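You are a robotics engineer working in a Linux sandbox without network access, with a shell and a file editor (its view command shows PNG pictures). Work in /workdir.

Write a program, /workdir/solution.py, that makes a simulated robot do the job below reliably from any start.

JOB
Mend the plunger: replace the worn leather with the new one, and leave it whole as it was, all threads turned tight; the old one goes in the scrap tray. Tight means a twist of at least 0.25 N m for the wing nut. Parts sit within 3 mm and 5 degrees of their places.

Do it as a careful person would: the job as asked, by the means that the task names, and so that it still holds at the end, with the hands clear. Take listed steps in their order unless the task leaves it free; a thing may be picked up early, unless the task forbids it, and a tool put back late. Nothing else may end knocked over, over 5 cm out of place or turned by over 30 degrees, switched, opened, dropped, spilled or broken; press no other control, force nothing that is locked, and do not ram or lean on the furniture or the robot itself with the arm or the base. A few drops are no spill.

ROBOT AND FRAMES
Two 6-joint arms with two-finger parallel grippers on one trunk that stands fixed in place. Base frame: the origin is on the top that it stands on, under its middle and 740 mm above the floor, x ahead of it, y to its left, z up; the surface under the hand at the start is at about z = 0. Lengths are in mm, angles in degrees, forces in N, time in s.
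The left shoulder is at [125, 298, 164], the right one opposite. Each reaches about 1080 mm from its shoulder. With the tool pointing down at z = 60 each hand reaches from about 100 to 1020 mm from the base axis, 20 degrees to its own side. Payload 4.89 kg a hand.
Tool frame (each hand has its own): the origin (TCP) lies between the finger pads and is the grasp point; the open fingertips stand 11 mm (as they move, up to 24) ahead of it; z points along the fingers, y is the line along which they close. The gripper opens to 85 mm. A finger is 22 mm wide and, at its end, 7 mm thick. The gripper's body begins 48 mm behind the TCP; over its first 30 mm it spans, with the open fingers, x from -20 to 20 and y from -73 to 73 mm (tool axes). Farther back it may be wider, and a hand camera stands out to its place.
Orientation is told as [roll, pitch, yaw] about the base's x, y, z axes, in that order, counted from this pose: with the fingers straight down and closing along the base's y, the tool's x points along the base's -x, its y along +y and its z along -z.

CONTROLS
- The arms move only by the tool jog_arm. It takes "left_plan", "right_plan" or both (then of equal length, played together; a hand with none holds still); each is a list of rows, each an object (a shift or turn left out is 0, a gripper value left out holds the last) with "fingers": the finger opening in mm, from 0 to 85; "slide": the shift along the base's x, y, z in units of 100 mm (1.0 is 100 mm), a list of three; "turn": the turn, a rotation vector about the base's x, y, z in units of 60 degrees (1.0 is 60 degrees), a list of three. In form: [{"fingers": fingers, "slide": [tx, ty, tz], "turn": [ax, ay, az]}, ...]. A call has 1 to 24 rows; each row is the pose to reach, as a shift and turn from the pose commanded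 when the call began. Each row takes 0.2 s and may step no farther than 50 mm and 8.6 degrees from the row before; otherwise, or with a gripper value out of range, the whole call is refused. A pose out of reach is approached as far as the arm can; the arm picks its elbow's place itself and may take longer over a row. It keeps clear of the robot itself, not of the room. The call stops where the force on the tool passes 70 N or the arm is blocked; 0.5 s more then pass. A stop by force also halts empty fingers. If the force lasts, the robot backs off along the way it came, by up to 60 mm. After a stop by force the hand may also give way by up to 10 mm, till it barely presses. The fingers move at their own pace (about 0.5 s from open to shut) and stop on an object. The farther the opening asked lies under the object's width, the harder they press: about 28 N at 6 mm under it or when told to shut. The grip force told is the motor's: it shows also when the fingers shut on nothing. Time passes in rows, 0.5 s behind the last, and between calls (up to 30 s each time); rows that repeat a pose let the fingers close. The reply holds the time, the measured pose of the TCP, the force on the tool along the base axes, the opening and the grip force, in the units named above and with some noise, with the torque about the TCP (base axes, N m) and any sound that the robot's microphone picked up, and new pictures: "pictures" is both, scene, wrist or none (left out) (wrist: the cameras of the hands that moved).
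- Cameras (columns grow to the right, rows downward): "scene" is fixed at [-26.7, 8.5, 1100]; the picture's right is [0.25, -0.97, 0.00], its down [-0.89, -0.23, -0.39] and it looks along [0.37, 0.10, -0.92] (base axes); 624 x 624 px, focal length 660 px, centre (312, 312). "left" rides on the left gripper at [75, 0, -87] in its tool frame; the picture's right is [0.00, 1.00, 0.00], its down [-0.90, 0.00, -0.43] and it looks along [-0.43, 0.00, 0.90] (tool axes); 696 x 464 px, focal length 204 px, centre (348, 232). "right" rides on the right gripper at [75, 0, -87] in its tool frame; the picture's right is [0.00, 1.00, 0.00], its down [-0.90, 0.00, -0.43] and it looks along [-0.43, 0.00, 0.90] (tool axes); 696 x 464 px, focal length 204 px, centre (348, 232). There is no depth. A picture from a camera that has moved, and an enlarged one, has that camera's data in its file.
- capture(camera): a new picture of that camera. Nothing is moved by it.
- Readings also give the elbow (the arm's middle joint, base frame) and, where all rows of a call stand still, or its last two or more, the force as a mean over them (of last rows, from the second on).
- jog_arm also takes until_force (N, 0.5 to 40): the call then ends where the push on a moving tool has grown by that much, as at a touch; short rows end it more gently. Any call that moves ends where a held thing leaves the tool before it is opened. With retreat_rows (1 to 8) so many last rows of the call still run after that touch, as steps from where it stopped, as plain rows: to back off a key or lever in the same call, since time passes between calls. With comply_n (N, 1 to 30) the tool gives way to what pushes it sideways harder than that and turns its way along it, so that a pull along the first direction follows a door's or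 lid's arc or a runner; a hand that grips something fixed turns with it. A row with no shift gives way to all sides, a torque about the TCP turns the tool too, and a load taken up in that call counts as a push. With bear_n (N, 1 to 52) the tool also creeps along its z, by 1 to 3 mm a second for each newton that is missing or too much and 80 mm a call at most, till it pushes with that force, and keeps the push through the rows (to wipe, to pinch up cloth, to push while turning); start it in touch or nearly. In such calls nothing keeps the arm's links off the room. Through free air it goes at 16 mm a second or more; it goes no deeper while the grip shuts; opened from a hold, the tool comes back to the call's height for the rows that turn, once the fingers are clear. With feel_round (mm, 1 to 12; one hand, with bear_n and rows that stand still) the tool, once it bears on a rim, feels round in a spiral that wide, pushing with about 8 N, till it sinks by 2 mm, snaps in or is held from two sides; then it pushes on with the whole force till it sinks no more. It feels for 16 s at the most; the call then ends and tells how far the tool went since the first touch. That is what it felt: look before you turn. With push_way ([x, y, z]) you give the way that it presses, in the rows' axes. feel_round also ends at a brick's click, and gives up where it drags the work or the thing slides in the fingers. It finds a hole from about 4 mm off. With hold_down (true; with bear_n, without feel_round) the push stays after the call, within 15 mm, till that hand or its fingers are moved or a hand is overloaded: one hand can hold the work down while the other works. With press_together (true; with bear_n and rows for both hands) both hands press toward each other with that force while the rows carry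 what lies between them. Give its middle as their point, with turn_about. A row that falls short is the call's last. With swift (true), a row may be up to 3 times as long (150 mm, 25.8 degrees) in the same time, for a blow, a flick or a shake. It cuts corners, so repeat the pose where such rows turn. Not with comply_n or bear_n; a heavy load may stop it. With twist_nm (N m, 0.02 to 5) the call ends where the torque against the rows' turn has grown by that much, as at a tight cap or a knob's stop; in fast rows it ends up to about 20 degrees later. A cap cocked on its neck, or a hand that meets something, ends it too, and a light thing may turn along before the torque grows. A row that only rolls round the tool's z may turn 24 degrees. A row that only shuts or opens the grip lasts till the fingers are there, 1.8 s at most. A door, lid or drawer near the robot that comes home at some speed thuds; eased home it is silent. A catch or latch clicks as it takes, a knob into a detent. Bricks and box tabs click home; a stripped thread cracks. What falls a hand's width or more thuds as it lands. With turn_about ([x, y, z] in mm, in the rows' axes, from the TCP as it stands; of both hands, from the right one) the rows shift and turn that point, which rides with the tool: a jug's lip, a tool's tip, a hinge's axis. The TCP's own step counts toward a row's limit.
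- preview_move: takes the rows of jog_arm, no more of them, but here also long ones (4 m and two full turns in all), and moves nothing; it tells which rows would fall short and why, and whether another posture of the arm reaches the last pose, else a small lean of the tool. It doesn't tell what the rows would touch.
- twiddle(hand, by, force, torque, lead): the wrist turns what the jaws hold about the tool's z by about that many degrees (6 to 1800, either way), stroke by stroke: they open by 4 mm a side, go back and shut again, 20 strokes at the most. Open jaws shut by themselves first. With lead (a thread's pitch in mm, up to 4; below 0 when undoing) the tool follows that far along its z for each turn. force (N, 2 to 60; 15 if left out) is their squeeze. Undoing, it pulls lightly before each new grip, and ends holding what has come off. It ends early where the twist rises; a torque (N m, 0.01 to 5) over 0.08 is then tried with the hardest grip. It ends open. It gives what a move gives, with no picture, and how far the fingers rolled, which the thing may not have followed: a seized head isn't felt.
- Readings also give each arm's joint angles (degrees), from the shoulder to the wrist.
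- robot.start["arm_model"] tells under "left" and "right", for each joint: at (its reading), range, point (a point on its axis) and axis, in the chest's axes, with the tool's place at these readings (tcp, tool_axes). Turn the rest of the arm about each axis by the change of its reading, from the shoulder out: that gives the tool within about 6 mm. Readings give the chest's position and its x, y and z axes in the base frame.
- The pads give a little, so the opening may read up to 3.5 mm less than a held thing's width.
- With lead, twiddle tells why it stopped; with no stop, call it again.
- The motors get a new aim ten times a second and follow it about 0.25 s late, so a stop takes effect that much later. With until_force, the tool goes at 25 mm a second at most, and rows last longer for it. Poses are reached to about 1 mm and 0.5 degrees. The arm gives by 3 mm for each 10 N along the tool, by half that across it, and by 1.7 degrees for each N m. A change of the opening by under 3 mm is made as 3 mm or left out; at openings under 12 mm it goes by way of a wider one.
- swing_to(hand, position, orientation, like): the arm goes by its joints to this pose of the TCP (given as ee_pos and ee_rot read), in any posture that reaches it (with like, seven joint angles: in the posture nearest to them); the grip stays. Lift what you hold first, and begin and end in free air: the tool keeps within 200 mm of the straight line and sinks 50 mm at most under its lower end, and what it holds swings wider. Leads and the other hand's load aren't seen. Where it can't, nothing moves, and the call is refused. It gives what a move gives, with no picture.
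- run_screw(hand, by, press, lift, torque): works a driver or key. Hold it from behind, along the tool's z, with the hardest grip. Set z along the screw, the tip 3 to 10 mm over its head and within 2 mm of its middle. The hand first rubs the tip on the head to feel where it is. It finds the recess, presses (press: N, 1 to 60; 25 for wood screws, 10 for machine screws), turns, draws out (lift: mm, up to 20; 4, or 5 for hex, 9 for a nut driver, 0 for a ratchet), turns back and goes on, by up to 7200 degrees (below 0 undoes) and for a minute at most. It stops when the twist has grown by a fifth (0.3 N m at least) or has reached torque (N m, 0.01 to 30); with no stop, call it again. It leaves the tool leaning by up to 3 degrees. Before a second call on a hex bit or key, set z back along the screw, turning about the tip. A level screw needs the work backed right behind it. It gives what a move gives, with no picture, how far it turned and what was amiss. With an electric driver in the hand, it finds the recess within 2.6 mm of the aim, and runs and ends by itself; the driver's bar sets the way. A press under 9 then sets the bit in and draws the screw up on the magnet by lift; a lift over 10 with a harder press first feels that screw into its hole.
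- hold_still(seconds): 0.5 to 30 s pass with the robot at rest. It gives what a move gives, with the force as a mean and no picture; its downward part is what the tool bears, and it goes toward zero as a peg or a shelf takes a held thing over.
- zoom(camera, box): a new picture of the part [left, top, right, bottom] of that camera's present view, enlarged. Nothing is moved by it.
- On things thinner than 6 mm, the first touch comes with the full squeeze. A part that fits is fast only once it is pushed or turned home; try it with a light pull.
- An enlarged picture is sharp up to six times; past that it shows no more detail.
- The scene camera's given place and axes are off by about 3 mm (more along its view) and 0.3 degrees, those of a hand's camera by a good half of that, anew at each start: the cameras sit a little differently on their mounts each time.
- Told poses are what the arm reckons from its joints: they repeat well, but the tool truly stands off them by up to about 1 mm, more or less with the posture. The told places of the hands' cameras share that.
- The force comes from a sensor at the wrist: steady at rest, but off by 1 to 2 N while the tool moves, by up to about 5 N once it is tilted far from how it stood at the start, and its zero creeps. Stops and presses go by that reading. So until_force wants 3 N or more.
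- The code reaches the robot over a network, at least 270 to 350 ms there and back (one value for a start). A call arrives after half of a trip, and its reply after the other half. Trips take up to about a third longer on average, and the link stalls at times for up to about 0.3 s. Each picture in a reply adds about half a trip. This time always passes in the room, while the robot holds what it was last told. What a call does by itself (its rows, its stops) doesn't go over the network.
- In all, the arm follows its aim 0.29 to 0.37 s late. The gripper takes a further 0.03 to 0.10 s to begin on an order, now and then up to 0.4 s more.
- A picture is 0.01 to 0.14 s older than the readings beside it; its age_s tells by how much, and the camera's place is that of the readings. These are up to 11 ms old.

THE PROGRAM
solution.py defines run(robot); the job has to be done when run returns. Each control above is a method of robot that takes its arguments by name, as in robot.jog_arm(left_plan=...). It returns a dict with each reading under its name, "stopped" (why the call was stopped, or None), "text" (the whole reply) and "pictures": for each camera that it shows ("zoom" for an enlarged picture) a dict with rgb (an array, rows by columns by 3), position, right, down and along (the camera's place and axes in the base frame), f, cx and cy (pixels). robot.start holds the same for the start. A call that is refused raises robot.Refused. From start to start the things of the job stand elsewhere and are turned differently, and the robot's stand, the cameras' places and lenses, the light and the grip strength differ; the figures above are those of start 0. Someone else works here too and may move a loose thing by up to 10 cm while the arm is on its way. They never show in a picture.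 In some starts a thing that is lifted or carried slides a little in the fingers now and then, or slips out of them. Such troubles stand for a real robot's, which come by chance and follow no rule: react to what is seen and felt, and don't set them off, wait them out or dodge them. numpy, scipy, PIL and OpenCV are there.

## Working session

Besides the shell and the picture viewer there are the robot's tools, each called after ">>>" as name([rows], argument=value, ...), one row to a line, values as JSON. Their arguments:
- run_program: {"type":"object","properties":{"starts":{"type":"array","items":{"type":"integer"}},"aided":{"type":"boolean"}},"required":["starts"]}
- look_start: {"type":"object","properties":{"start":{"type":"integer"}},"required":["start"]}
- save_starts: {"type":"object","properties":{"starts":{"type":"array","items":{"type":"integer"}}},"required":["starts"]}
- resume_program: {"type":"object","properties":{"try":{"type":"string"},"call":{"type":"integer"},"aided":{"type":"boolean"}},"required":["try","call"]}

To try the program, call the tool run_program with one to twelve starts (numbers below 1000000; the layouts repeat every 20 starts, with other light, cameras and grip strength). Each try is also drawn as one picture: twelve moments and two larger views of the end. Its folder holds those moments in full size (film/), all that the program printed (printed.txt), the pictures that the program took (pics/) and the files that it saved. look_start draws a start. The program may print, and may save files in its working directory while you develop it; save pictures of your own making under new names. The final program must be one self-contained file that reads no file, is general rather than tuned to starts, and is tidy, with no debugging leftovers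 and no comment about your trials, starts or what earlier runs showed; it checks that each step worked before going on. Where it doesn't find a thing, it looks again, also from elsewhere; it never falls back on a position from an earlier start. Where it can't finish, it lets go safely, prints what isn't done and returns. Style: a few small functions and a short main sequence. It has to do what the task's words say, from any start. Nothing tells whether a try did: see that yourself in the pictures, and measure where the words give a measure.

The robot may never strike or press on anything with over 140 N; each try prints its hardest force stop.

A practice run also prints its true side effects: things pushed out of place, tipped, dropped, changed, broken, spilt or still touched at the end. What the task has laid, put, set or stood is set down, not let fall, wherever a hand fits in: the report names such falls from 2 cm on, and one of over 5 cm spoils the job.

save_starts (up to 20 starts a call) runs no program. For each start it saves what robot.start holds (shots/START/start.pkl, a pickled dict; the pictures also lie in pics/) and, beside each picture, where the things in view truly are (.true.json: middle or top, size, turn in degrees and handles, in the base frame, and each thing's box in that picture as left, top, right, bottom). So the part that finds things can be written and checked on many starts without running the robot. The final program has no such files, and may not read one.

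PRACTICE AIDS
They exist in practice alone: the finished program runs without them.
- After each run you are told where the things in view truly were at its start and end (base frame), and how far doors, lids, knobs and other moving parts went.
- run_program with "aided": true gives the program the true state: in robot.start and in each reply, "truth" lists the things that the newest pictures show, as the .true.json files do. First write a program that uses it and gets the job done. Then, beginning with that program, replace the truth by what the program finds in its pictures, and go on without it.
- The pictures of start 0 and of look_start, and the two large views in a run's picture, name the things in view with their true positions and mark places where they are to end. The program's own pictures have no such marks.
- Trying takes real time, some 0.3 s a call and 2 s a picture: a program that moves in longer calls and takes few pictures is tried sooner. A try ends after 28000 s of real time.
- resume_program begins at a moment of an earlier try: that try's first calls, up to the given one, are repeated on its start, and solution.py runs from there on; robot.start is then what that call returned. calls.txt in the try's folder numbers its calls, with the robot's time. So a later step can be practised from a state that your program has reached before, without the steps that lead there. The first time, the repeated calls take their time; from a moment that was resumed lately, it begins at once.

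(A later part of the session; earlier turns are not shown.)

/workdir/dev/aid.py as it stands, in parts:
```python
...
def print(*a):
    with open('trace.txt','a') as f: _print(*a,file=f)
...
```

```bash
cd /workdir && ls && ls dev runs && cat dev/aid.py
```

```text
dev
pics
runs
shots
solution.py
start0
dev:
aid.py
e1.py
e2.py
e3.py
e4.py
e5.py
e6.py
lib.py
mont.py

runs:
002_start15
002_start4
003_start15
004_start15
005_start15
006_start15
007_start15
008_start15
009_start5
010_start15
011_start17
011_start33
012_start0
012_start5
013_start1
013_start2
013_start3
013_start4
013_start5
013_start6
013_start7
013_start8
014_start1
014_start10
014_start2
014_start4
014_start5
014_start6
014_start8
014_start9
import numpy as np, json
from scipy.spatial.transform import Rotation as Rot
np.set_printoptions(precision=1,suppress=True,linewidth=200)
DOWN=np.diag([-1.,1,-1]); UP=np.array([0,0,1.])
LOG=[]
_print=print
def print(*a):
    with open('trace.txt','a') as f: _print(*a,file=f)
def turn(yaw,lean=0): return Rot.from_euler('ZY',[yaw,lean],degrees=True)
class Hand:
    def __init__(s,robot,side):
        s.robot,s.side=robot,side; s.reply=robot.start; s.yaw=0.; s.sync()
        p=robot.start['pictures'][side]; R=s.rot.as_matrix()@DOWN
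        s.mount=R.T@(p['position']-s.pos); s.axes=np.array([p['right'],p['down'],p['along']])@R; s.f=p['f']
    def read(s,k): return np.array(s.reply[s.side+'_'+k],float)
    @property
    def pos(s): return s.read('ee_pos')
    @property
    def rot(s): return Rot.from_euler('xyz',s.read('ee_rot'),degrees=True)
    def sync(s):
        s.aim,s.aimrot=s.pos,s.rot
        y,s.lean,_=s.rot.as_euler('ZYX',degrees=True); s.yaw+=(y-s.yaw+180)%360-180
    def rows(s,poses):
        return [dict(slide=list((p-s.aim)/100),turn=list((turn(y,l)*s.aimrot.inv()).as_rotvec(degrees=True)/60),**({} if f is None else {'fingers':f})) for p,y,l,f in poses]
    def jog(s,poses,tag='jog',**kw):
        r=s.reply=s.robot.jog_arm(**{s.side+'_plan':s.rows(poses)},**kw)
        y0=s.yaw
        s.aim,s.yaw,s.lean,_=poses[-1]; s.aimrot=turn(s.yaw,s.lean)
        bad=bool(r['stopped']) or 'out of reach' in r['text']
        if bad: s.yaw=(y0+s.yaw)/2
        if bad or 'bear_n' in kw: s.sync()
        h=s.side
        extra=[l[:110] for l in r['text'].split('\n') if not l.startswith(('time','left_','right_','chest','right joints','left joints','head'))]
        print(f"{tag} t={r['time']} p={r[h+'_ee_pos']} r={r[h+'_ee_rot']} F={r[h+'_ft_force']} Tz={r[h+'_torque'][2]} gap={r[h+'_finger_gap']} g={r[h+'_gripper_force']}".replace(', ',','),*extra)
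        return not bad
    def line(s,pos=None,yaw=None,lean=None,fingers=None,step=40,deg=8):
        pos=s.aim if pos is None else np.array(pos,float); yaw=s.yaw if yaw is None else yaw; lean=s.lean if lean is None else lean
        n=int(max(1,np.ceil(np.linalg.norm(pos-s.aim)/step),np.ceil(np.hypot(yaw-s.yaw,lean-s.lean)/deg)))
        return [(s.aim+(pos-s.aim)*k,s.yaw+(yaw-s.yaw)*k,s.lean+(lean-s.lean)*k,fingers) for k in np.arange(1,n+1)/n]
    def move(s,pos=None,yaw=None,lean=None,fingers=None,step=40,deg=8,hold=0,tag='move',**kw):
        L=s.line(pos,yaw,lean,fingers,step,deg); L+=L[-1:]*hold
        for i in range(0,len(L),20):
            if not s.jog(L[i:i+20],tag,**kw): return False
        if tag=='move' and np.linalg.norm(s.read('ft_force'))<3 and np.linalg.norm(s.pos-s.aim)>3:
            print('RESYNC'); g=L[-1]; s.sync(); s.jog(s.line(*g),tag)
        return True
    def grip(s,w): s.move(fingers=w,hold=1,tag=f'grip{w}'); return float(s.read('finger_gap'))
    def look(s,X,radius,tag):
        R=s.rot.as_matrix()@DOWN; d=s.axes@(R.T@(np.array(X)-s.pos)-s.mount)
        u,v=348+s.f*d[0]/d[2],232+s.f*d[1]/d[2]; h=int(np.clip(s.f*radius/d[2],39,231)); w=h*3//2
        u=int(np.clip(u,w,696-w)); v=int(np.clip(v,h,464-h))
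        r=s.robot.zoom(camera=s.side,box=[u-w,v-h,u+w,v+h])
        T={a['name']:a for a in r.get('truth',[])}
        LOG.append(dict(tag=tag,cam=list(r['pictures']['zoom']['position']),f=r['pictures']['zoom']['f'],pos=list(s.pos),rot=list(s.read('ee_rot')),gap=float(s.read('finger_gap')),truth=T))
        json.dump(LOG,open('log.json','w'))
        return T
def tell(T,n):
    a=T.get(n); print('   TRUE',n,*([a['centre'],'yaw',a['yaw'],'tilt',a['tilt']] if a else ['not seen']))
    return a
def park(robot):
    l=Hand(robot,'left'); B=np.array([60,420.]); d=l.pos[:2]-B
    r0,h0=np.hypot(*d),np.degrees(np.arctan2(d[1],d[0])); L=[]
    for k in np.arange(1,41)/40:
        h=h0+(112-h0)*k; r=r0+(420-r0)*min(1,2*k); z=l.pos[2]+(450-l.pos[2])*min(1,5*k)
        L.append((np.array([*(B+r*np.array([np.cos(np.radians(h)),np.sin(np.radians(h))])),z]),h-h0,0,None))
    l.jog(L[:20]); l.jog(L[20:])
def at(p,z): return np.array([p[0],p[1],z],float)
def can(a,p,yaw,lean):
    rows=a.rows([(at(p,200),yaw,lean,None),(np.array(p,float),yaw,lean,None)])
    return 'every row is in reach' in a.robot.preview_move(right_plan=rows)['text']
class Lost(Exception): pass
def held(a,n,tag):
    T=a.look(a.pos-[0,0,12],48,'held '+n+' '+tag); t=tell(T,n)
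    if t: print('   OFFSET',np.array(t['centre'])-a.pos)
    if not t or a.read('gripper_force')<3 or np.linalg.norm(np.array(t['centre'])-a.pos)>45:
        a.move(at(a.aim,300)); T=a.look(at(a.pos,0),500,'lost '+n); t=tell(T,n)
        if t:
            a.move(at(t['centre'],230),fingers=80); a.look(t['centre'],70,'fallen '+n)
        raise Lost(n)
    return np.array(t['centre'])-a.pos
def setdown(a,n,spot,z,half,opening,yaw=0):
    a.move(at(a.aim,200)); held(a,n,'lifted'); a.move(at(spot,200),yaw); o=held(a,n,'over spot')
    a.move(at(spot,z+half-o[2]+10)); a.move(a.aim-[0,0,18],step=1,until_force=3,tag='touch'); a.grip(opening)
    a.move(at(a.aim,90)); tell(a.look(at(spot,10),55,'laid '+n),n); a.move(at(a.aim,200))
def fetch(a,n,near,z,opening,shut):
    yaw,lean=0,0
    for i in range(4):
        a.move(at(a.aim,200)); 
        opts=[(0,0),(90,0),(-90,0)]+[(y,l) for l in (15,25,35) for y in (90,60,120,30)]
        ok=next((o for o in opts if can(a,at(near,z),*o)),None); print('GRASP',n,ok)
        if ok is None: raise Lost('unreachable')
        yaw,lean=ok
        a.move(at(near,200),yaw,lean,fingers=opening)
        t=tell(a.look(near,160,'high '+n),n)
        if np.linalg.norm(np.array(t['centre'])[:2]-near[:2])>3: print('MOVED high',n); near=np.array(t['centre']); continue
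        a.move(at(near,z+35)); t=tell(a.look(near,55,'near '+n),n)
        if np.linalg.norm(np.array(t['centre'])[:2]-near[:2])>3: print('MOVED near',n); near=np.array(t['centre']); continue
        if n=='wing nut': yaw=(t['yaw']+180)%180-90
        a.move(at(t['centre'],z),yaw,step=10,hold=1); a.grip(shut); a.move(at(a.aim,200)); held(a,n,'lifted'); return
def over(a,n,c,z,yaw):
    a.move(at(c,200),yaw); o=held(a,n,'over stud')
    a.move(at(c,z)-o,step=15,hold=1); o=held(a,n,'at stud'); a.move(at(c,z)-o,hold=1); return o
def run(robot):
    try: main(robot)
    except Lost as e: _print('LOST',e)
def main(robot):
    park(robot); a=Hand(robot,'right')
    a.move(at(a.aim,400)); a.move([260,-40,380],0,0)
    T=a.look([330,-40,0],900,'survey'); T0={t['name']:t for t in robot.start['truth']}; T0.update(T)
    c=np.array(T0['wing nut']['centre']); tray=np.array(T0['scrap']['top']); new=np.array(T0['new leather']['centre'])
    a.move(at(c,260),fingers=60)
    for yaw,z in ((0,230),(0,185),(180,185),(90,185)):
        a.move(at(c,z),yaw,deg=20 if z==a.aim[2] else 8,hold=1); a.look(at(c,125),48,'plunger')
    a.move(at(c,154),step=10,hold=1); a.grip(8)
    a.move(yaw=180,deg=8,tag='loosen'); a.grip(60); a.move(at(c,185)); t=tell(a.look(at(c,125),48,'loosened'),'wing nut')
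    y0=(t['yaw']+180)%180-90; y0=y0-180 if y0>15 else y0; print('Y0',y0)
    if y0<-110: y0+=180
    span=180 if y0<15 else 180
    if y0>15:
        a.move(yaw=y0,deg=20); a.move(at(c,157),step=10); a.grip(38); a.move(yaw=180,deg=15); a.grip(60); y0=0
    a.move(yaw=y0,deg=20); z=157.; a.move(at(c,z),step=10)
    for k in range(20):
        a.grip(38); z+=.75
        a.move(at(c,z+2),y0+180,deg=20,hold=2,tag='undo')
        if a.read('ft_force')[2]>-2.5 and a.move(a.aim+[0,0,7],step=1,until_force=4,tag='pull'): break
        a.jog([(at(c,z),a.yaw,0,None),(at(c,z),a.yaw,0,60)]+[(at(c,z),y0+180-22.5*i,0,None) for i in range(1,9)],'back')
    print('STROKES',k+1)
    a.move(a.aim+[0,0,15],step=3)
    A,B=c+[35,125,0],c+[-45,125,0]
    if B[0]<170: A,B=c+[100,110,0],c+[15,120,0]
    a.move(at(a.aim,200)); a.move(yaw=0,deg=20)
    setdown(a,'wing nut',A,0,12,60)
    a.move(at(c,200),0,fingers=40); a.move(at(c,175)); a.look(at(c,125),48,'plate on stud'); a.move(at(c,140.5),step=12,hold=1); a.grip(15); a.move(a.aim+[0,0,30],step=5)
    setdown(a,'follower plate',B,0,7.5,40)
    a.move(at(c,200),0,fingers=72); a.move(at(c,175)); a.look(at(c,112),48,'worn on stud'); a.move(at(c,117),step=12,hold=1); a.grip(48); a.move(a.aim+[0,0,45],step=5)
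    a.move(at(a.aim,200)); held(a,'worn leather','lifted'); a.move(at(tray+[60,-20,0],200)); T=a.look(at(tray,20),140,'tray'); tell(T,'scrap tray')
    if 'scrap' in T: tray=np.array(T['scrap']['top'])
    setdown(a,'worn leather',tray,4,9,70)
    a.move(at(c,200),0); a.look(at(c,112),48,'bare')
    fetch(a,'new leather',new,24,75,52)
    o=over(a,'new leather',c,150,a.yaw); a.move(at(c,126)-o,step=1.5,until_force=4,tag='thread'); a.move(at(c,99)-o,step=1.5,until_force=5,tag='seat'); a.grip(72)
    a.move(at(a.aim,185)); a.move(yaw=0,lean=0); tell(a.look(at(c,112),48,'new on stud'),'new leather')
    fetch(a,'follower plate',at(B,8),29,40,15)
    o=over(a,'follower plate',c,148,a.yaw); a.move(at(c,114)-o,step=1.5,until_force=4,tag='seat'); a.grip(40)
    a.move(at(a.aim,185)); tell(a.look(at(c,120),48,'plate on new'),'follower plate')
    fetch(a,'wing nut',at(A,12),31,60,38)
    o=over(a,'wing nut',c,154,180); a.move(at(c,141)-o,step=1,until_force=3,tag='seat')
    a.move(yaw=0,deg=12,bear_n=5,tag='start'); z=a.aim[2]; free=a.move(a.aim+[0,0,7],step=1,until_force=9,tag='pull')
    if free: tell(a.look(at(c,140),48,'not caught'),'wing nut'); raise Lost('not caught')
    a.move(at(a.aim,z))
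    for k in range(16):
        a.jog([(a.aim,a.yaw,0,60)]+[(at(c,z),22.5*i,0,None) for i in range(1,9)]+[(at(c,z),180,0,38)]*2,'back')
        z-=.75
        if not a.move(at(c,z),0,deg=10,twist_nm=.12,tag='do'): break
    y=a.yaw+90; y-=180*(y>190)
    a.grip(60); a.move(yaw=y,deg=20); a.move(at(c,154),step=10,hold=1); a.grip(8)
    a.move(yaw=a.yaw-60,deg=2.5,twist_nm=.25,tag='snug')
    for k in range(25):
        a.move(yaw=a.yaw-3,deg=1.5,hold=2,tag='tighten')
        if a.read('torque')[2]>.45: break
    a.move(yaw=a.yaw+2); a.grip(60); a.move(at(c,185)); T=a.look(at(c,125),48,'done')
    a.move(at(c,300))
    _print('DONE')
```

```bash
cd /workdir && ls runs/014_start2 runs/014_start2/pics | head -100; cat runs/014_start2/trace.txt | tail -60; cat dev/mont.py; nproc; free -g
```

```text
runs/014_start2:
calls.txt
film
film.png
log.json
pics
printed.txt
solution.py
trace.txt

runs/014_start2/pics:
000_left.json
000_left.png
000_right.json
000_right.png
000_scene.json
000_scene.png
006_zoom.json
006_zoom.png
010_zoom.json
010_zoom.png
012_zoom.json
012_zoom.png
015_zoom.json
015_zoom.png
017_zoom.json
017_zoom.png
025_zoom.json
025_zoom.png
085_zoom.json
085_zoom.png
088_zoom.json
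088_zoom.png
094_zoom.json
094_zoom.png
098_zoom.json
098_zoom.png
104_zoom.json
104_zoom.png
106_zoom.json
106_zoom.png
112_zoom.json
112_zoom.png
116_zoom.json
116_zoom.png
122_zoom.json
122_zoom.png
124_zoom.json
124_zoom.png
126_zoom.json
126_zoom.png
back t=103.4 p=[205.1,0.1,162.4] r=[-0.2,0.0,-91.1] F=[0.8,0.1,-0.8] Tz=-0.01 gap=60.3 g=0.0
grip38 t=105.7 p=[205.0,0.1,162.6] r=[-0.2,0.0,-91.2] F=[0.9,-0.1,-0.8] Tz=-0.01 gap=46.6 g=29.4
undo t=109.0 p=[204.9,0.5,163.4] r=[-0.2,0.0,89.2] F=[1.1,4.4,-5.4] Tz=-0.03 gap=46.6 g=29.4
back t=112.2 p=[205.2,-0.3,163.6] r=[-0.3,0.0,-91.0] F=[0.9,0.5,-0.4] Tz=0.0 gap=60.3 g=0.0
grip38 t=114.4 p=[205.1,-0.3,163.9] r=[-0.2,0.0,-91.0] F=[0.5,-0.2,2.1] Tz=0.01 gap=46.6 g=29.4
undo t=117.6 p=[205.0,0.9,164.6] r=[-0.3,-0.2,89.3] F=[0.4,5.5,-6.4] Tz=-0.04 gap=46.6 g=29.2
back t=120.8 p=[205.1,-0.0,164.0] r=[-0.2,-0.1,-90.9] F=[0.4,0.2,-0.5] Tz=0.0 gap=60.3 g=0.0
grip38 t=123.1 p=[205.0,-0.0,164.3] r=[-0.2,-0.1,-90.9] F=[0.6,0.6,-0.4] Tz=0.0 gap=46.6 g=29.2
undo t=126.3 p=[204.9,0.7,165.0] r=[-0.2,0.0,89.3] F=[1.7,4.4,-7.1] Tz=-0.05 gap=46.6 g=28.9
back t=129.4 p=[204.8,-0.4,165.3] r=[0.0,-0.2,-91.0] F=[0.7,0.1,-0.9] Tz=-0.01 gap=60.3 g=0.1
grip38 t=131.7 p=[204.7,-0.3,165.6] r=[-0.1,-0.2,-91.0] F=[0.6,0.1,-0.7] Tz=-0.01 gap=46.6 g=29.4
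undo t=135.0 p=[205.0,1.1,166.1] r=[0.0,-0.3,89.3] F=[1.2,5.0,-6.9] Tz=-0.04 gap=46.6 g=29.4
back t=138.2 p=[204.8,-0.1,165.5] r=[-0.1,0.0,-91.3] F=[0.6,0.1,-0.8] Tz=0.01 gap=60.3 g=0.2
grip38 t=140.4 p=[204.8,-0.1,165.8] r=[-0.1,0.0,-91.2] F=[0.3,0.1,-0.7] Tz=0.01 gap=46.6 g=29.1
undo t=143.6 p=[205.0,0.3,168.3] r=[0.1,-0.1,88.9] F=[0.9,-0.1,-1.5] Tz=0.0 gap=46.6 g=29.4
pull t=146.0 p=[205.1,-0.2,175.1] r=[0.1,-0.1,88.8] F=[0.3,0.0,-1.4] Tz=0.01 gap=46.6 g=29.4
STROKES 12
move t=148.0 p=[205.1,0.2,190.6] r=[0.1,-0.1,88.8] F=[0.2,-0.1,-1.5] Tz=-0.01 gap=46.6 g=29.5
move t=149.2 p=[205.1,-0.0,200.6] r=[0.1,-0.1,88.8] F=[1.2,0.2,-1.7] Tz=-0.02 gap=46.6 g=29.8
move t=151.2 p=[205.2,0.1,200.1] r=[0.0,0.0,0.2] F=[1.0,0.0,-1.5] Tz=0.0 gap=46.6 g=29.5
move t=152.4 p=[205.2,0.1,200.1] r=[0.0,0.0,0.2] F=[0.9,-0.1,-1.4] Tz=0.0 gap=46.6 g=29.0
   TRUE wing nut [205.0, 0.0, 181.0] yaw -87.0 tilt 1
   OFFSET [ -0.2  -0.1 -19.1]
move t=154.7 p=[305.2,109.7,200.1] r=[0.0,0.0,0.2] F=[0.4,-0.1,-1.2] Tz=-0.02 gap=46.6 g=29.5
   TRUE wing nut [305.0, 110.0, 181.0] yaw -87.0 tilt 1
   OFFSET [ -0.2   0.3 -19.1]
move t=157.1 p=[304.7,109.8,41.6] r=[0.1,-0.1,0.2] F=[0.8,0.2,-0.7] Tz=0.0 gap=46.6 g=29.8
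touch t=160.5 p=[305.0,110.2,30.9] r=[0.0,0.0,0.2] F=[0.6,-0.2,0.0] Tz=0.02 gap=46.6 g=29.5 stopped in row 13 (right hand): the force on the tool changed by as much as was asked; the commanded pose now 
grip60 t=162.1 p=[305.0,110.2,30.9] r=[0.0,0.0,0.2] F=[0.4,-0.4,-0.3] Tz=0.02 gap=59.9 g=0.0
move t=163.6 p=[304.8,109.9,90.1] r=[0.1,-0.1,0.2] F=[0.8,0.5,-1.3] Tz=0.01 gap=60.3 g=0.1
   TRUE wing nut [305.0, 110.0, 12.0] yaw -87.0 tilt 0
move t=165.6 p=[304.7,109.9,199.8] r=[0.1,-0.1,0.2] F=[0.5,-0.3,-1.5] Tz=-0.01 gap=60.3 g=0.1
move t=167.4 p=[205.1,-0.4,200.3] r=[0.2,-0.1,-0.3] F=[0.2,0.4,-1.3] Tz=0.0 gap=40.3 g=0.1
move t=168.7 p=[204.9,-0.3,175.2] r=[0.0,0.0,-0.3] F=[0.8,-0.3,-0.7] Tz=0.01 gap=40.3 g=0.1
move t=170.9 p=[205.1,-0.3,140.4] r=[0.0,0.0,-0.3] F=[0.9,-0.6,-0.6] Tz=0.01 gap=40.3 g=0.1
grip15 t=172.5 p=[205.1,-0.3,140.5] r=[0.1,0.0,-0.3] F=[0.6,-0.2,-0.4] Tz=0.01 gap=24.8 g=27.2
move t=174.7 p=[204.8,-0.4,170.4] r=[0.0,0.0,-0.3] F=[0.4,0.1,-2.6] Tz=0.0 gap=24.8 g=26.9
move t=176.0 p=[204.6,-0.6,200.5] r=[0.0,0.0,-0.3] F=[1.0,-0.2,-2.1] Tz=0.0 gap=24.8 g=26.9
   TRUE follower plate [205.0, -1.0, 179.0] yaw -90.0 tilt 0
   OFFSET [  0.4  -0.4 -21.5]
move t=178.3 p=[219.9,119.4,199.9] r=[0.0,0.0,-0.3] F=[0.6,-0.3,-1.6] Tz=0.02 gap=24.8 g=26.8
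   TRUE follower plate [220.0, 119.0, 178.0] yaw -90.0 tilt 0
   OFFSET [  0.1  -0.4 -21.9]
move t=180.8 p=[220.0,119.4,44.8] r=[0.1,0.0,-0.3] F=[-2.0,-3.2,15.0] Tz=0.03 gap=24.8 g=26.6
touch t=181.9 p=[220.1,119.2,45.7] r=[0.1,0.0,-0.3] F=[0.4,-0.5,4.0] Tz=-0.03 gap=24.8 g=26.9 stopped in row 1 (right hand): the force on the tool changed by as much as was asked; the commanded pose now l
grip40 t=184.1 p=[219.8,119.3,44.8] r=[0.1,0.0,-0.3] F=[0.8,0.5,-0.5] Tz=0.02 gap=40.3 g=0.0
move t=185.5 p=[219.8,119.4,89.4] r=[0.1,0.0,-0.3] F=[0.6,0.0,-1.6] Tz=0.0 gap=40.3 g=0.0
   TRUE follower plate [220.0, 119.0, 25.0] yaw -90.0 tilt 0
move t=187.6 p=[219.6,119.3,199.3] r=[0.1,0.0,-0.3] F=[0.5,0.1,-1.5] Tz=0.0 gap=40.3 g=0.0
move t=189.4 p=[205.1,0.2,198.5] r=[0.0,0.0,0.2] F=[0.6,0.7,-0.7] Tz=0.01 gap=72.5 g=0.0
move t=190.6 p=[204.9,0.4,173.7] r=[-0.2,0.0,0.2] F=[1.1,0.2,-0.4] Tz=0.0 gap=72.5 g=0.1
move t=193.3 p=[204.9,0.3,116.2] r=[-0.1,0.0,0.2] F=[0.6,0.6,-0.6] Tz=0.01 gap=72.5 g=0.0
grip48 t=194.9 p=[204.9,0.3,116.3] r=[-0.1,0.0,0.2] F=[0.5,0.5,-0.8] Tz=0.0 gap=48.5 g=0.1
move t=197.7 p=[204.8,0.3,161.1] r=[-0.1,0.0,0.2] F=[0.9,-0.2,-1.0] Tz=-0.01 gap=48.5 g=0.0
move t=198.9 p=[204.8,0.0,199.1] r=[-0.1,0.0,0.2] F=[0.6,0.2,-1.5] Tz=-0.01 gap=48.5 g=0.0
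   TRUE worn leather [220.0, 119.0, 9.0] yaw -90.0 tilt 0
   OFFSET [  15.2  119.  -190.1]
move t=201.0 p=[204.8,-0.0,299.0] r=[-0.1,0.0,0.2] F=[0.8,-0.4,-1.8] Tz=0.0 gap=48.5 g=0.1
   TRUE worn leather [220.0, 119.0, 9.0] yaw -90.0 tilt 0
move t=203.3 p=[219.0,119.0,229.0] r=[-0.3,0.0,0.2] F=[0.5,0.0,-0.8] Tz=0.0 gap=80.3 g=0.1
import sys
from PIL import Image, ImageDraw
def mont(files,out,cols=2,scale=1.0):
    ims=[Image.open(f).convert('RGB') for f in files]
    ims=[i.resize((int(i.width*scale),int(i.height*scale)),Image.LANCZOS) for i in ims]
    w=max(i.width for i in ims); h=max(i.height for i in ims)
    W=Image.new('RGB',(w*cols,h*((len(ims)+cols-1)//cols)))
    for k,(i,f) in enumerate(zip(ims,files)):
        ImageDraw.Draw(i).text((4,4),f.replace('runs/','').replace('/pics',''),fill=(255,255,0))
        W.paste(i,((k%cols)*w,(k//cols)*h))
    W.save(out)
if __name__=='__main__':
    mont(sys.argv[3:],'/workdir/pics/m.png',int(sys.argv[1]),float(sys.argv[2]))
2
               total        used        free      shared  buff/cache   available
Mem:               3           0           3           0           0           3
Swap:              0           0           0
```

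```bash
cd /workdir && P=runs/014_start2/pics; python dev/mont.py 2 1 $P/098_zoom.png $P/104_zoom.png $P/112_zoom.png $P/116_zoom.png $P/126_zoom.png runs/014_start1/pics/$(ls runs/014_start1/pics | grep zoom.png | sed -n 11p); tail -25 runs/014_start10/trace.txt; cat runs/014_start2/printed.txt
```

```text
grip15 t=183.6 p=[254.2,50.2,140.4] r=[0.0,-0.1,0.0] F=[-0.1,0.4,0.0] Tz=0.01 gap=24.7 g=37.4
move t=185.8 p=[254.7,50.4,170.4] r=[0.0,-0.1,0.0] F=[0.2,0.4,-1.4] Tz=-0.02 gap=24.7 g=38.0
move t=187.1 p=[254.8,50.2,200.1] r=[0.0,-0.1,0.0] F=[0.2,0.2,-1.3] Tz=-0.03 gap=24.7 g=37.7
   TRUE follower plate [255.0, 51.0, 179.0] yaw -90.0 tilt 0
   OFFSET [  0.2   0.8 -21.1]
move t=189.4 p=[209.7,175.5,199.6] r=[-0.1,-0.1,0.0] F=[0.3,0.0,-1.3] Tz=0.0 gap=24.7 g=37.5
   TRUE follower plate [210.0, 176.0, 178.0] yaw -90.0 tilt 0
   OFFSET [  0.3   0.5 -21.6]
move t=192.1 p=[209.7,175.4,44.9] r=[0.0,-0.1,0.0] F=[-2.8,-2.9,15.2] Tz=-0.03 gap=24.7 g=37.8
touch t=193.2 p=[209.8,175.5,45.4] r=[0.0,-0.1,0.0] F=[-0.5,-0.6,5.5] Tz=0.01 gap=24.7 g=38.5 stopped in row 1 (right hand): the force on the tool changed by as much as was asked; the commanded pose now l
grip40 t=195.6 p=[209.7,175.5,45.6] r=[0.0,-0.1,0.0] F=[0.5,0.4,0.0] Tz=0.01 gap=40.0 g=0.1
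move t=197.1 p=[209.3,175.1,89.1] r=[0.0,-0.1,0.0] F=[0.3,0.2,-0.6] Tz=-0.02 gap=40.0 g=0.1
   TRUE follower plate [210.0, 176.0, 25.0] yaw -90.0 tilt 0
move t=199.3 p=[209.8,174.9,199.3] r=[0.1,-0.1,0.0] F=[0.3,0.7,-0.6] Tz=-0.01 gap=40.0 g=0.0
move t=201.2 p=[254.6,49.0,198.7] r=[0.2,-0.1,0.0] F=[0.4,0.6,-0.1] Tz=-0.02 gap=72.0 g=0.2
move t=202.4 p=[254.6,49.4,174.2] r=[0.0,-0.1,0.0] F=[0.5,0.2,0.0] Tz=-0.01 gap=72.0 g=0.0
move t=205.4 p=[254.8,49.6,116.6] r=[0.0,-0.1,0.0] F=[0.1,0.5,0.4] Tz=0.0 gap=72.0 g=0.0
grip48 t=207.1 p=[254.8,49.5,116.6] r=[0.0,-0.1,0.0] F=[0.1,0.3,0.2] Tz=-0.01 gap=48.1 g=0.1
move t=209.9 p=[254.5,49.3,161.4] r=[0.1,-0.1,0.0] F=[0.0,0.4,-0.5] Tz=-0.02 gap=48.1 g=0.1
move t=211.2 p=[254.4,49.3,198.7] r=[0.1,-0.1,0.0] F=[0.6,0.2,-0.2] Tz=-0.03 gap=48.1 g=0.1
   TRUE worn leather [210.0, 176.0, 9.0] yaw -90.0 tilt 0
   OFFSET [ -44.4  126.7 -189.7]
move t=213.4 p=[255.1,49.3,299.3] r=[0.0,-0.1,0.0] F=[0.0,0.3,-0.3] Tz=-0.04 gap=48.1 g=0.0
   TRUE worn leather [210.0, 176.0, 9.0] yaw -90.0 tilt 0
move t=215.8 p=[209.8,175.2,229.2] r=[-0.1,-0.2,0.0] F=[0.2,0.0,0.5] Tz=-0.02 gap=80.1 g=0.0
LOST worn leather
```

View /workdir/pics/m.png

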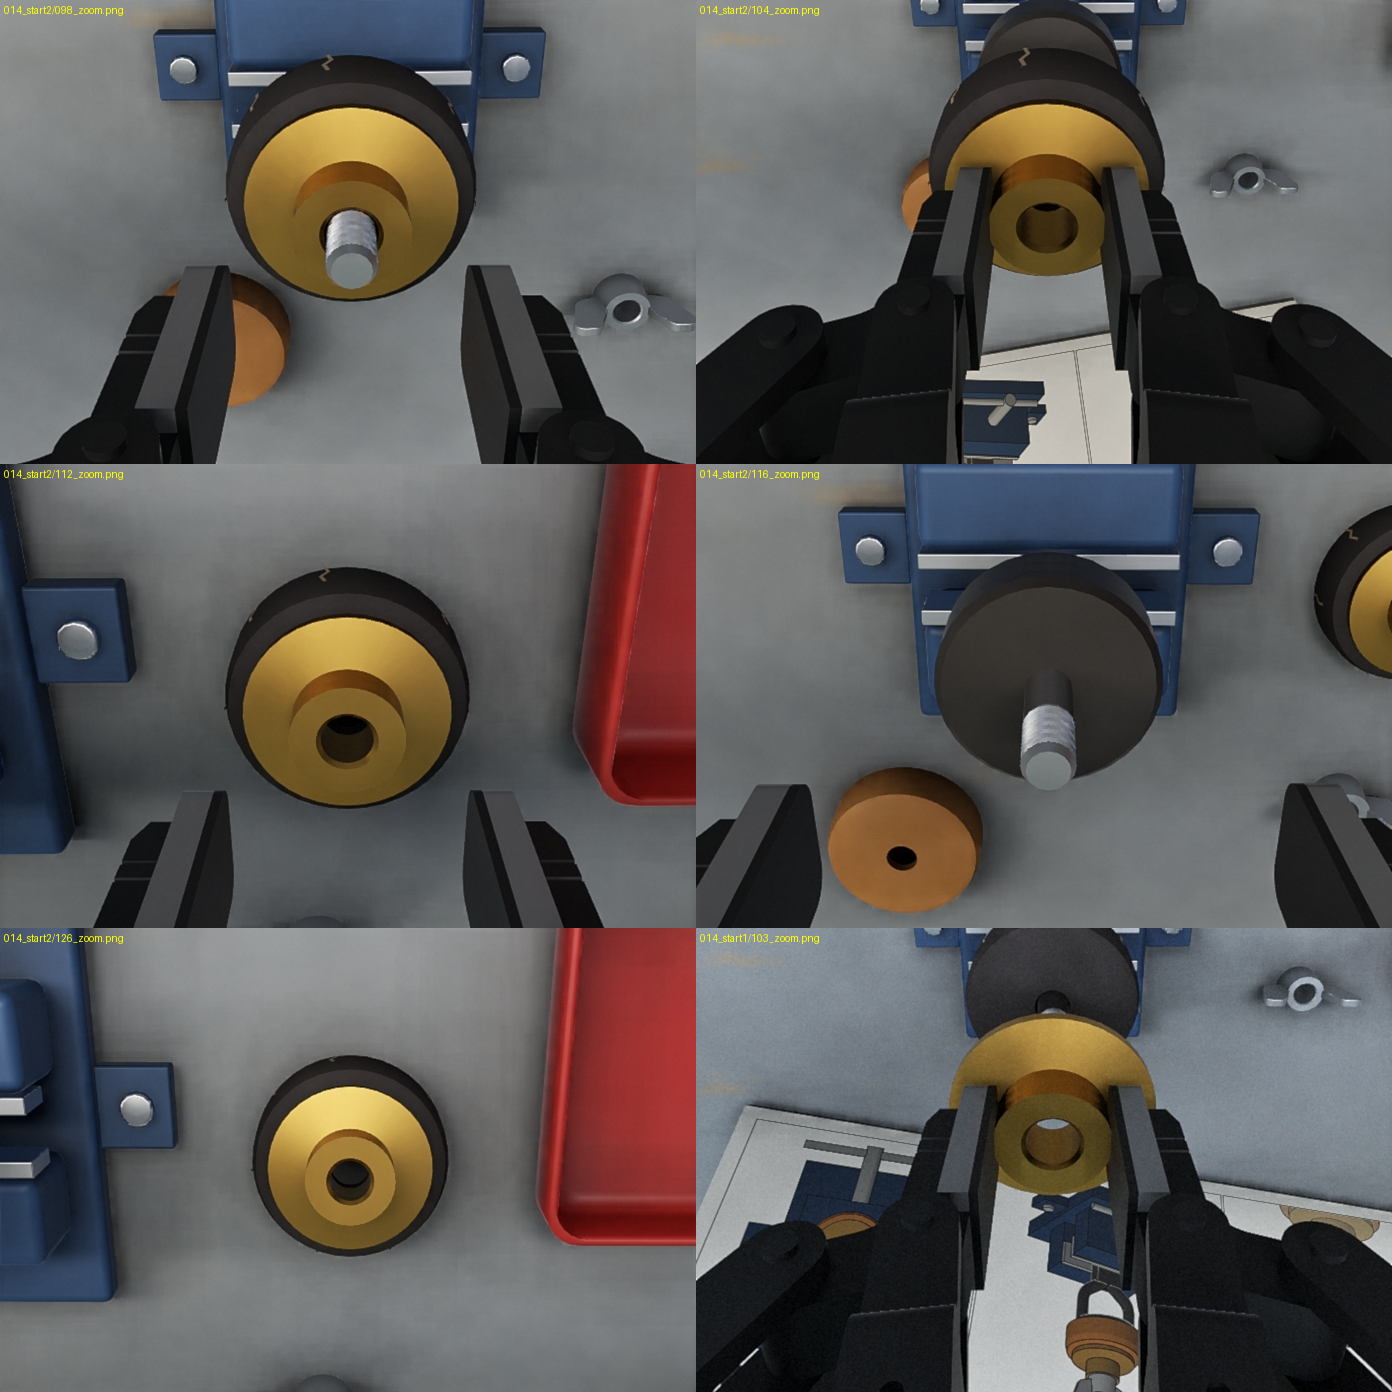

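```bash
cd /workdir && sed -n 96,118p runs/014_start2/calls.txt | cut -c1-150; cat dev/lib.py; for s in 1 4 5 6 8 9; do grep -A1 '^grip15' runs/014_start$s/trace.txt | head -2 | tail -1; grep -A1 '^grip48' runs/014_start$s/trace.txt | tail -1; done; tail -3 runs/013_start2/trace.txt runs/013_start2/printed.txt
```

```text
96 201.0 s jog_arm
97 201.3 s zoom
98 203.3 s jog_arm
99 203.7 s zoom
import numpy as np
from scipy.spatial.transform import Rotation as Rot
np.set_printoptions(precision=2,suppress=True,linewidth=200)
def proj(p,X):
    d=np.array(X,float)-p['position']
    z=d@p['along']
    return p['cx']+p['f']*(d@p['right'])/z, p['cy']+p['f']*(d@p['down'])/z
def zoom(robot,cam,p,X,half):
    u,v=proj(p,X)
    w=half*p['rgb'].shape[1]/p['rgb'].shape[0]
    return robot.zoom(camera=cam,box=[int(u-w),int(v-half),int(u+w),int(v+half)])
STD=('time','left_','right_','chest','right joints','left joints')
class A:
    def __init__(s,robot,hand):
        s.r=robot; s.h=hand; s.last=robot.start; s.sync()
    def sync(s):
        s.cp=s.pos(); s.cr=s.rot()
    def pos(s): return np.array(s.last[s.h+'_ee_pos'])
    def rot(s): return Rot.from_euler('xyz',s.last[s.h+'_ee_rot'],degrees=True)
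    def show(s,tag,r):
        s.last=r; h=s.h
        extra=[l for l in r['text'].split('\n') if not l.startswith(STD) or 'mean' in l and h in l]
        print(f"{tag} t={r['time']} p={r[h+'_ee_pos']} yaw={r[h+'_ee_rot'][2]} F={r[h+'_ft_force']} Tz={r[h+'_torque'][2]} gap={r[h+'_finger_gap']} g={r[h+'_gripper_force']}".replace(', ',','),str(r['stopped'])[:70] if r['stopped'] else '',*[e[:150] for e in extra if not e.startswith('stopped in') and 'mean force' not in e])
        return r
    def jog(s,rows,tag='jog',**kw):
        r=s.r.jog_arm(**{s.h+'_plan':rows},**kw)
        s.cp=s.cp+100*np.array(rows[-1].get('slide',[0,0,0])); s.cr=Rot.from_rotvec(60*np.array(rows[-1].get('turn',[0,0,0])),degrees=True)*s.cr
        s.show(tag,r)
        if r['stopped'] or 'out of reach' in r['text'] or 'bear_n' in kw or 'comply_n' in kw: s.sync()
        return r
    def go(s,p,rpy=None,fingers=None,step=40,hold=0,tag='go',**kw):
        d=np.array(p)-s.cp
        rv=np.zeros(3) if rpy is None else (Rot.from_euler('xyz',rpy,degrees=True)*s.cr.inv()).as_rotvec(degrees=True)
        n=int(max(1,np.ceil(np.linalg.norm(d)/step),np.ceil(np.linalg.norm(rv)/8)))
        rows=[dict(slide=list(d*min(i+1,n)/n/100),turn=list(rv*min(i+1,n)/n/60)) for i in range(n+hold)]
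        if fingers is not None:
            for r in rows: r['fingers']=fingers
        return s.jog(rows,tag,**kw)
    def grip(s,w,n=1,**kw): return s.jog([dict(fingers=w)]*n,f'grip{w}',**kw)
    def roll(s,deg,dz=0,step=15,**kw):
        n=int(np.ceil(abs(deg)/step))
        return s.jog([dict(slide=[0,0,dz*(i+1)/n/100],turn=[0,0,deg*(i+1)/n/60]) for i in range(n)],f'roll{deg}',**kw)
    def tw(s,**kw):
        r=s.show('twiddle',s.r.twiddle(hand=s.h,**kw)); s.sync(); return r
def truth(r,name):
    for a in r.get('truth',[]):
        if a['name']==name: return a

def tr(r,*names):
    for a in r.get('truth',[]):
        if a['name'] in names: print('   TRUE',a['name'],a.get('centre'),'yaw',a.get('yaw'),'tilt',a.get('tilt'),a.get('foot_top_z'))
move t=175.7 p=[305.0,-50.3,169.7] r=[-0.1,0.1,-0.2] F=[-0.1,0.3,-1.3] Tz=0.0 gap=24.8 g=27.4
move t=201.0 p=[305.1,-50.2,162.1] r=[0.1,0.0,-0.2] F=[0.0,0.0,-0.9] Tz=-0.01 gap=58.0 g=28.0
move t=173.6 p=[304.8,-150.0,170.4] r=[0.2,0.1,0.4] F=[0.3,-0.2,-1.1] Tz=-0.02 gap=24.8 g=40.1
move t=198.8 p=[305.0,-150.4,162.4] r=[0.1,0.1,-0.1] F=[0.3,-0.2,-0.6] Tz=-0.01 gap=58.0 g=40.7
move t=164.1 p=[204.6,-99.7,170.1] r=[-0.1,0.0,0.1] F=[0.3,-0.1,-0.6] Tz=0.01 gap=24.8 g=25.6
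move t=188.1 p=[204.8,-100.0,161.7] r=[0.0,0.0,-0.4] F=[0.2,-0.3,0.7] Tz=0.02 gap=58.0 g=26.1
move t=166.5 p=[204.6,-100.4,170.3] r=[-0.2,-0.1,-0.3] F=[0.2,0.1,-2.1] Tz=-0.03 gap=24.8 g=27.4
move t=190.6 p=[204.2,-99.8,161.6] r=[0.1,0.0,0.2] F=[-0.2,0.5,-0.4] Tz=0.02 gap=58.0 g=27.1
move t=174.5 p=[254.7,49.3,170.3] r=[-0.2,-0.1,-0.3] F=[-0.2,0.5,-1.4] Tz=-0.03 gap=24.8 g=31.5
move t=199.2 p=[254.8,49.9,161.9] r=[0.1,0.0,0.2] F=[0.6,-0.1,-0.9] Tz=0.01 gap=58.0 g=31.3
move t=173.0 p=[254.8,-99.9,170.7] r=[0.0,0.1,-0.3] F=[0.1,0.1,-1.5] Tz=0.0 gap=24.8 g=40.4
move t=198.0 p=[255.0,-100.0,162.1] r=[-0.2,0.0,0.2] F=[-0.4,0.3,-1.0] Tz=-0.01 gap=58.0 g=40.2tail: option used in invalid context -- 3
```

```bash
cd /workdir && sed -n 70,96p runs/014_start2/calls.txt | tr '\n' ';'; echo; tail -n 3 runs/013_start2/printed.txt; for s in 013_start3 013_start7 012_start0; do tail -n 2 runs/$s/printed.txt; done
cat > dev/show.py <<'E'
import pickle,json,sys
for s in range(20):
    out={}
    for c in ('scene','left','right'):
        import glob
        for f in glob.glob(f'/workdir/shots/{s}/pics/*{c}.true.json'):
            d=json.load(open(f)); d=d if isinstance(d,list) else d.get('things',d)
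            for a in d: out[a['name']]=a
    print(s,*[(n[:7],[int(v) for v in (a.get('centre') or a.get('top'))[:2]],int(a.get('yaw',0) or 0)) for n,a in out.items() if n in('wing nut','new leather','leaflet','grease tin','scrap tray')])
print(out.keys())
E
python dev/show.py
```

```text
70 163.9 s zoom;71 165.6 s jog_arm;72 167.4 s jog_arm;73 168.7 s jog_arm;74 169.0 s zoom;75 170.9 s jog_arm;76 172.5 s jog_arm;77 174.7 s jog_arm;78 176.0 s jog_arm;79 176.3 s zoom;80 178.3 s jog_arm;81 178.6 s zoom;82 180.8 s jog_arm;83 181.9 s jog_arm;84 184.1 s jog_arm;85 185.5 s jog_arm;86 185.8 s zoom;87 187.6 s jog_arm;88 189.4 s jog_arm;89 190.6 s jog_arm;90 190.9 s zoom;91 193.3 s jog_arm;92 194.9 s jog_arm;93 197.7 s jog_arm;94 198.9 s jog_arm;95 199.2 s zoom;96 201.0 s jog_arm;
move t=74.2 p=[204.7,-0.0,230.2] r=[0.1,0.1,0.0] F=[0.4,0.1,-0.6] Tz=0.01 gap=80.7 g=0.0
                                                                                                                                                                                                                                                                                                                                                                                                                                                                                                                                                                                                                                                                                                                                                                                                                                                                                                                                                                                                                                                                                                                                                                                                                                                                                                                                                                                                                                                                                                                                                                                       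                                                                                                                                                                                                                                                                                                                                                                                                                                                                                                                                                                                                                                                                                                                                                                                                                                                                                                                                                                                                             
LOST wing nut
                                                                                                                                                                                                                                                                                                                                                                                                                                                                                                                                                                                                                                                                                                                                                                                                                                                                                                                                                                                                                                                                                                                                                                                                                                                                                                                                                                                                                                                                    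                                                                                                                                                                                                                                                                                                                                                                                                                                                                                                                                                                                                                                                                                                                                                                                                                                                                                                                                                                                                                                                                                                                                
LOST follower plate
                                                                                                                                                                                                                                                                                                                                                                                                                                                                                                                                                                                                                                                                                                                                                                                                                                                                                                                                                                                                                                                                                                                                                                                                                                                                                                                                           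                                                                                                                                                                                                                                                                                                                                                                                                                                                                                                                                                                                                                                                                                                                                                                                                                                                                                                                                                                                                                                                                                                                                                                                                                                                         
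DONE
move t=492.9 p=[254.6,49.8,300.0] r=[0.2,0.1,41.9] F=[-0.1,0.1,0.2] Tz=0.0 gap=60.9 g=0.2
DONE
0 ('new lea', [378, -57], -79) ('wing nu', [255, 50], -90) ('leaflet', [591, -67], -85)
1 ('new lea', [165, -63], 172) ('wing nu', [305, -50], -90) ('leaflet', [545, -35], -102) ('scrap t', [285, 190], -90)
2 ('new lea', [321, -54], 50) ('wing nu', [205, 0], -90) ('leaflet', [540, -28], -77) ('scrap t', [185, 240], -90)
3 ('new lea', [193, -94], 21) ('wing nu', [305, -100], -90) ('leaflet', [620, -103], -107) ('scrap t', [285, 140], -90)
4 ('new lea', [154, -163], 83) ('wing nu', [305, -150], -90) ('leaflet', [557, -146], -107)
5 ('new lea', [135, -258], -35) ('wing nu', [205, -100], -90) ('leaflet', [504, -230], -100) ('grease ', [640, -580], -90)
6 ('new lea', [97, -191], -126) ('wing nu', [205, -100], -90) ('leaflet', [447, 11], -98) ('grease ', [640, -580], -90)
7 ('new lea', [63, -152], -51) ('wing nu', [305, -100], -90) ('leaflet', [595, -107], -74) ('scrap t', [285, 140], -90)
8 ('new lea', [160, -139], 8) ('wing nu', [255, 50], -90) ('leaflet', [529, 56], -102)
9 ('new lea', [291, -221], -139) ('wing nu', [255, -100], -90) ('leaflet', [587, -57], -81)
10 ('new lea', [179, -77], 18) ('wing nu', [255, 50], -90) ('leaflet', [541, 53], -99) ('scrap t', [235, 290], -90)
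11 ('new lea', [226, -227], -35) ('wing nu', [305, -100], -90) ('leaflet', [526, -76], -87)
12 ('new lea', [313, -206], -174) ('wing nu', [305, 0], -90) ('leaflet', [537, -111], -78)
13 ('new lea', [144, -223], 84) ('wing nu', [155, 0], -90) ('leaflet', [418, 123], -71) ('grease ', [590, -480], -90)
14 ('new lea', [222, -186], -121) ('wing nu', [305, -100], -90) ('leaflet', [563, -186], -73) ('scrap t', [285, 140], -90)
15 ('new lea', [282, -234], -107) ('wing nu', [255, -100], -90) ('leaflet', [539, -44], -83)
16 ('new lea', [148, -38], -30) ('wing nu', [255, 0], -90) ('leaflet', [558, 6], -76) ('scrap t', [235, 240], -90)
17 ('new lea', [103, -200], 142) ('wing nu', [205, 0], -90) ('leaflet', [416, 72], -75) ('grease ', [640, -480], -90)
18 ('new lea', [251, -188], 124) ('wing nu', [255, -50], -90) ('leaflet', [444, 81], -88) ('grease ', [690, -530], -90)
19 ('new lea', [315, -100], -170) ('wing nu', [205, -100], -90) ('leaflet', [505, -86], -80)
dict_keys(['new leather', 'follower plate', 'wing nut', 'worn leather', 'scrap', 'leaflet'])
```

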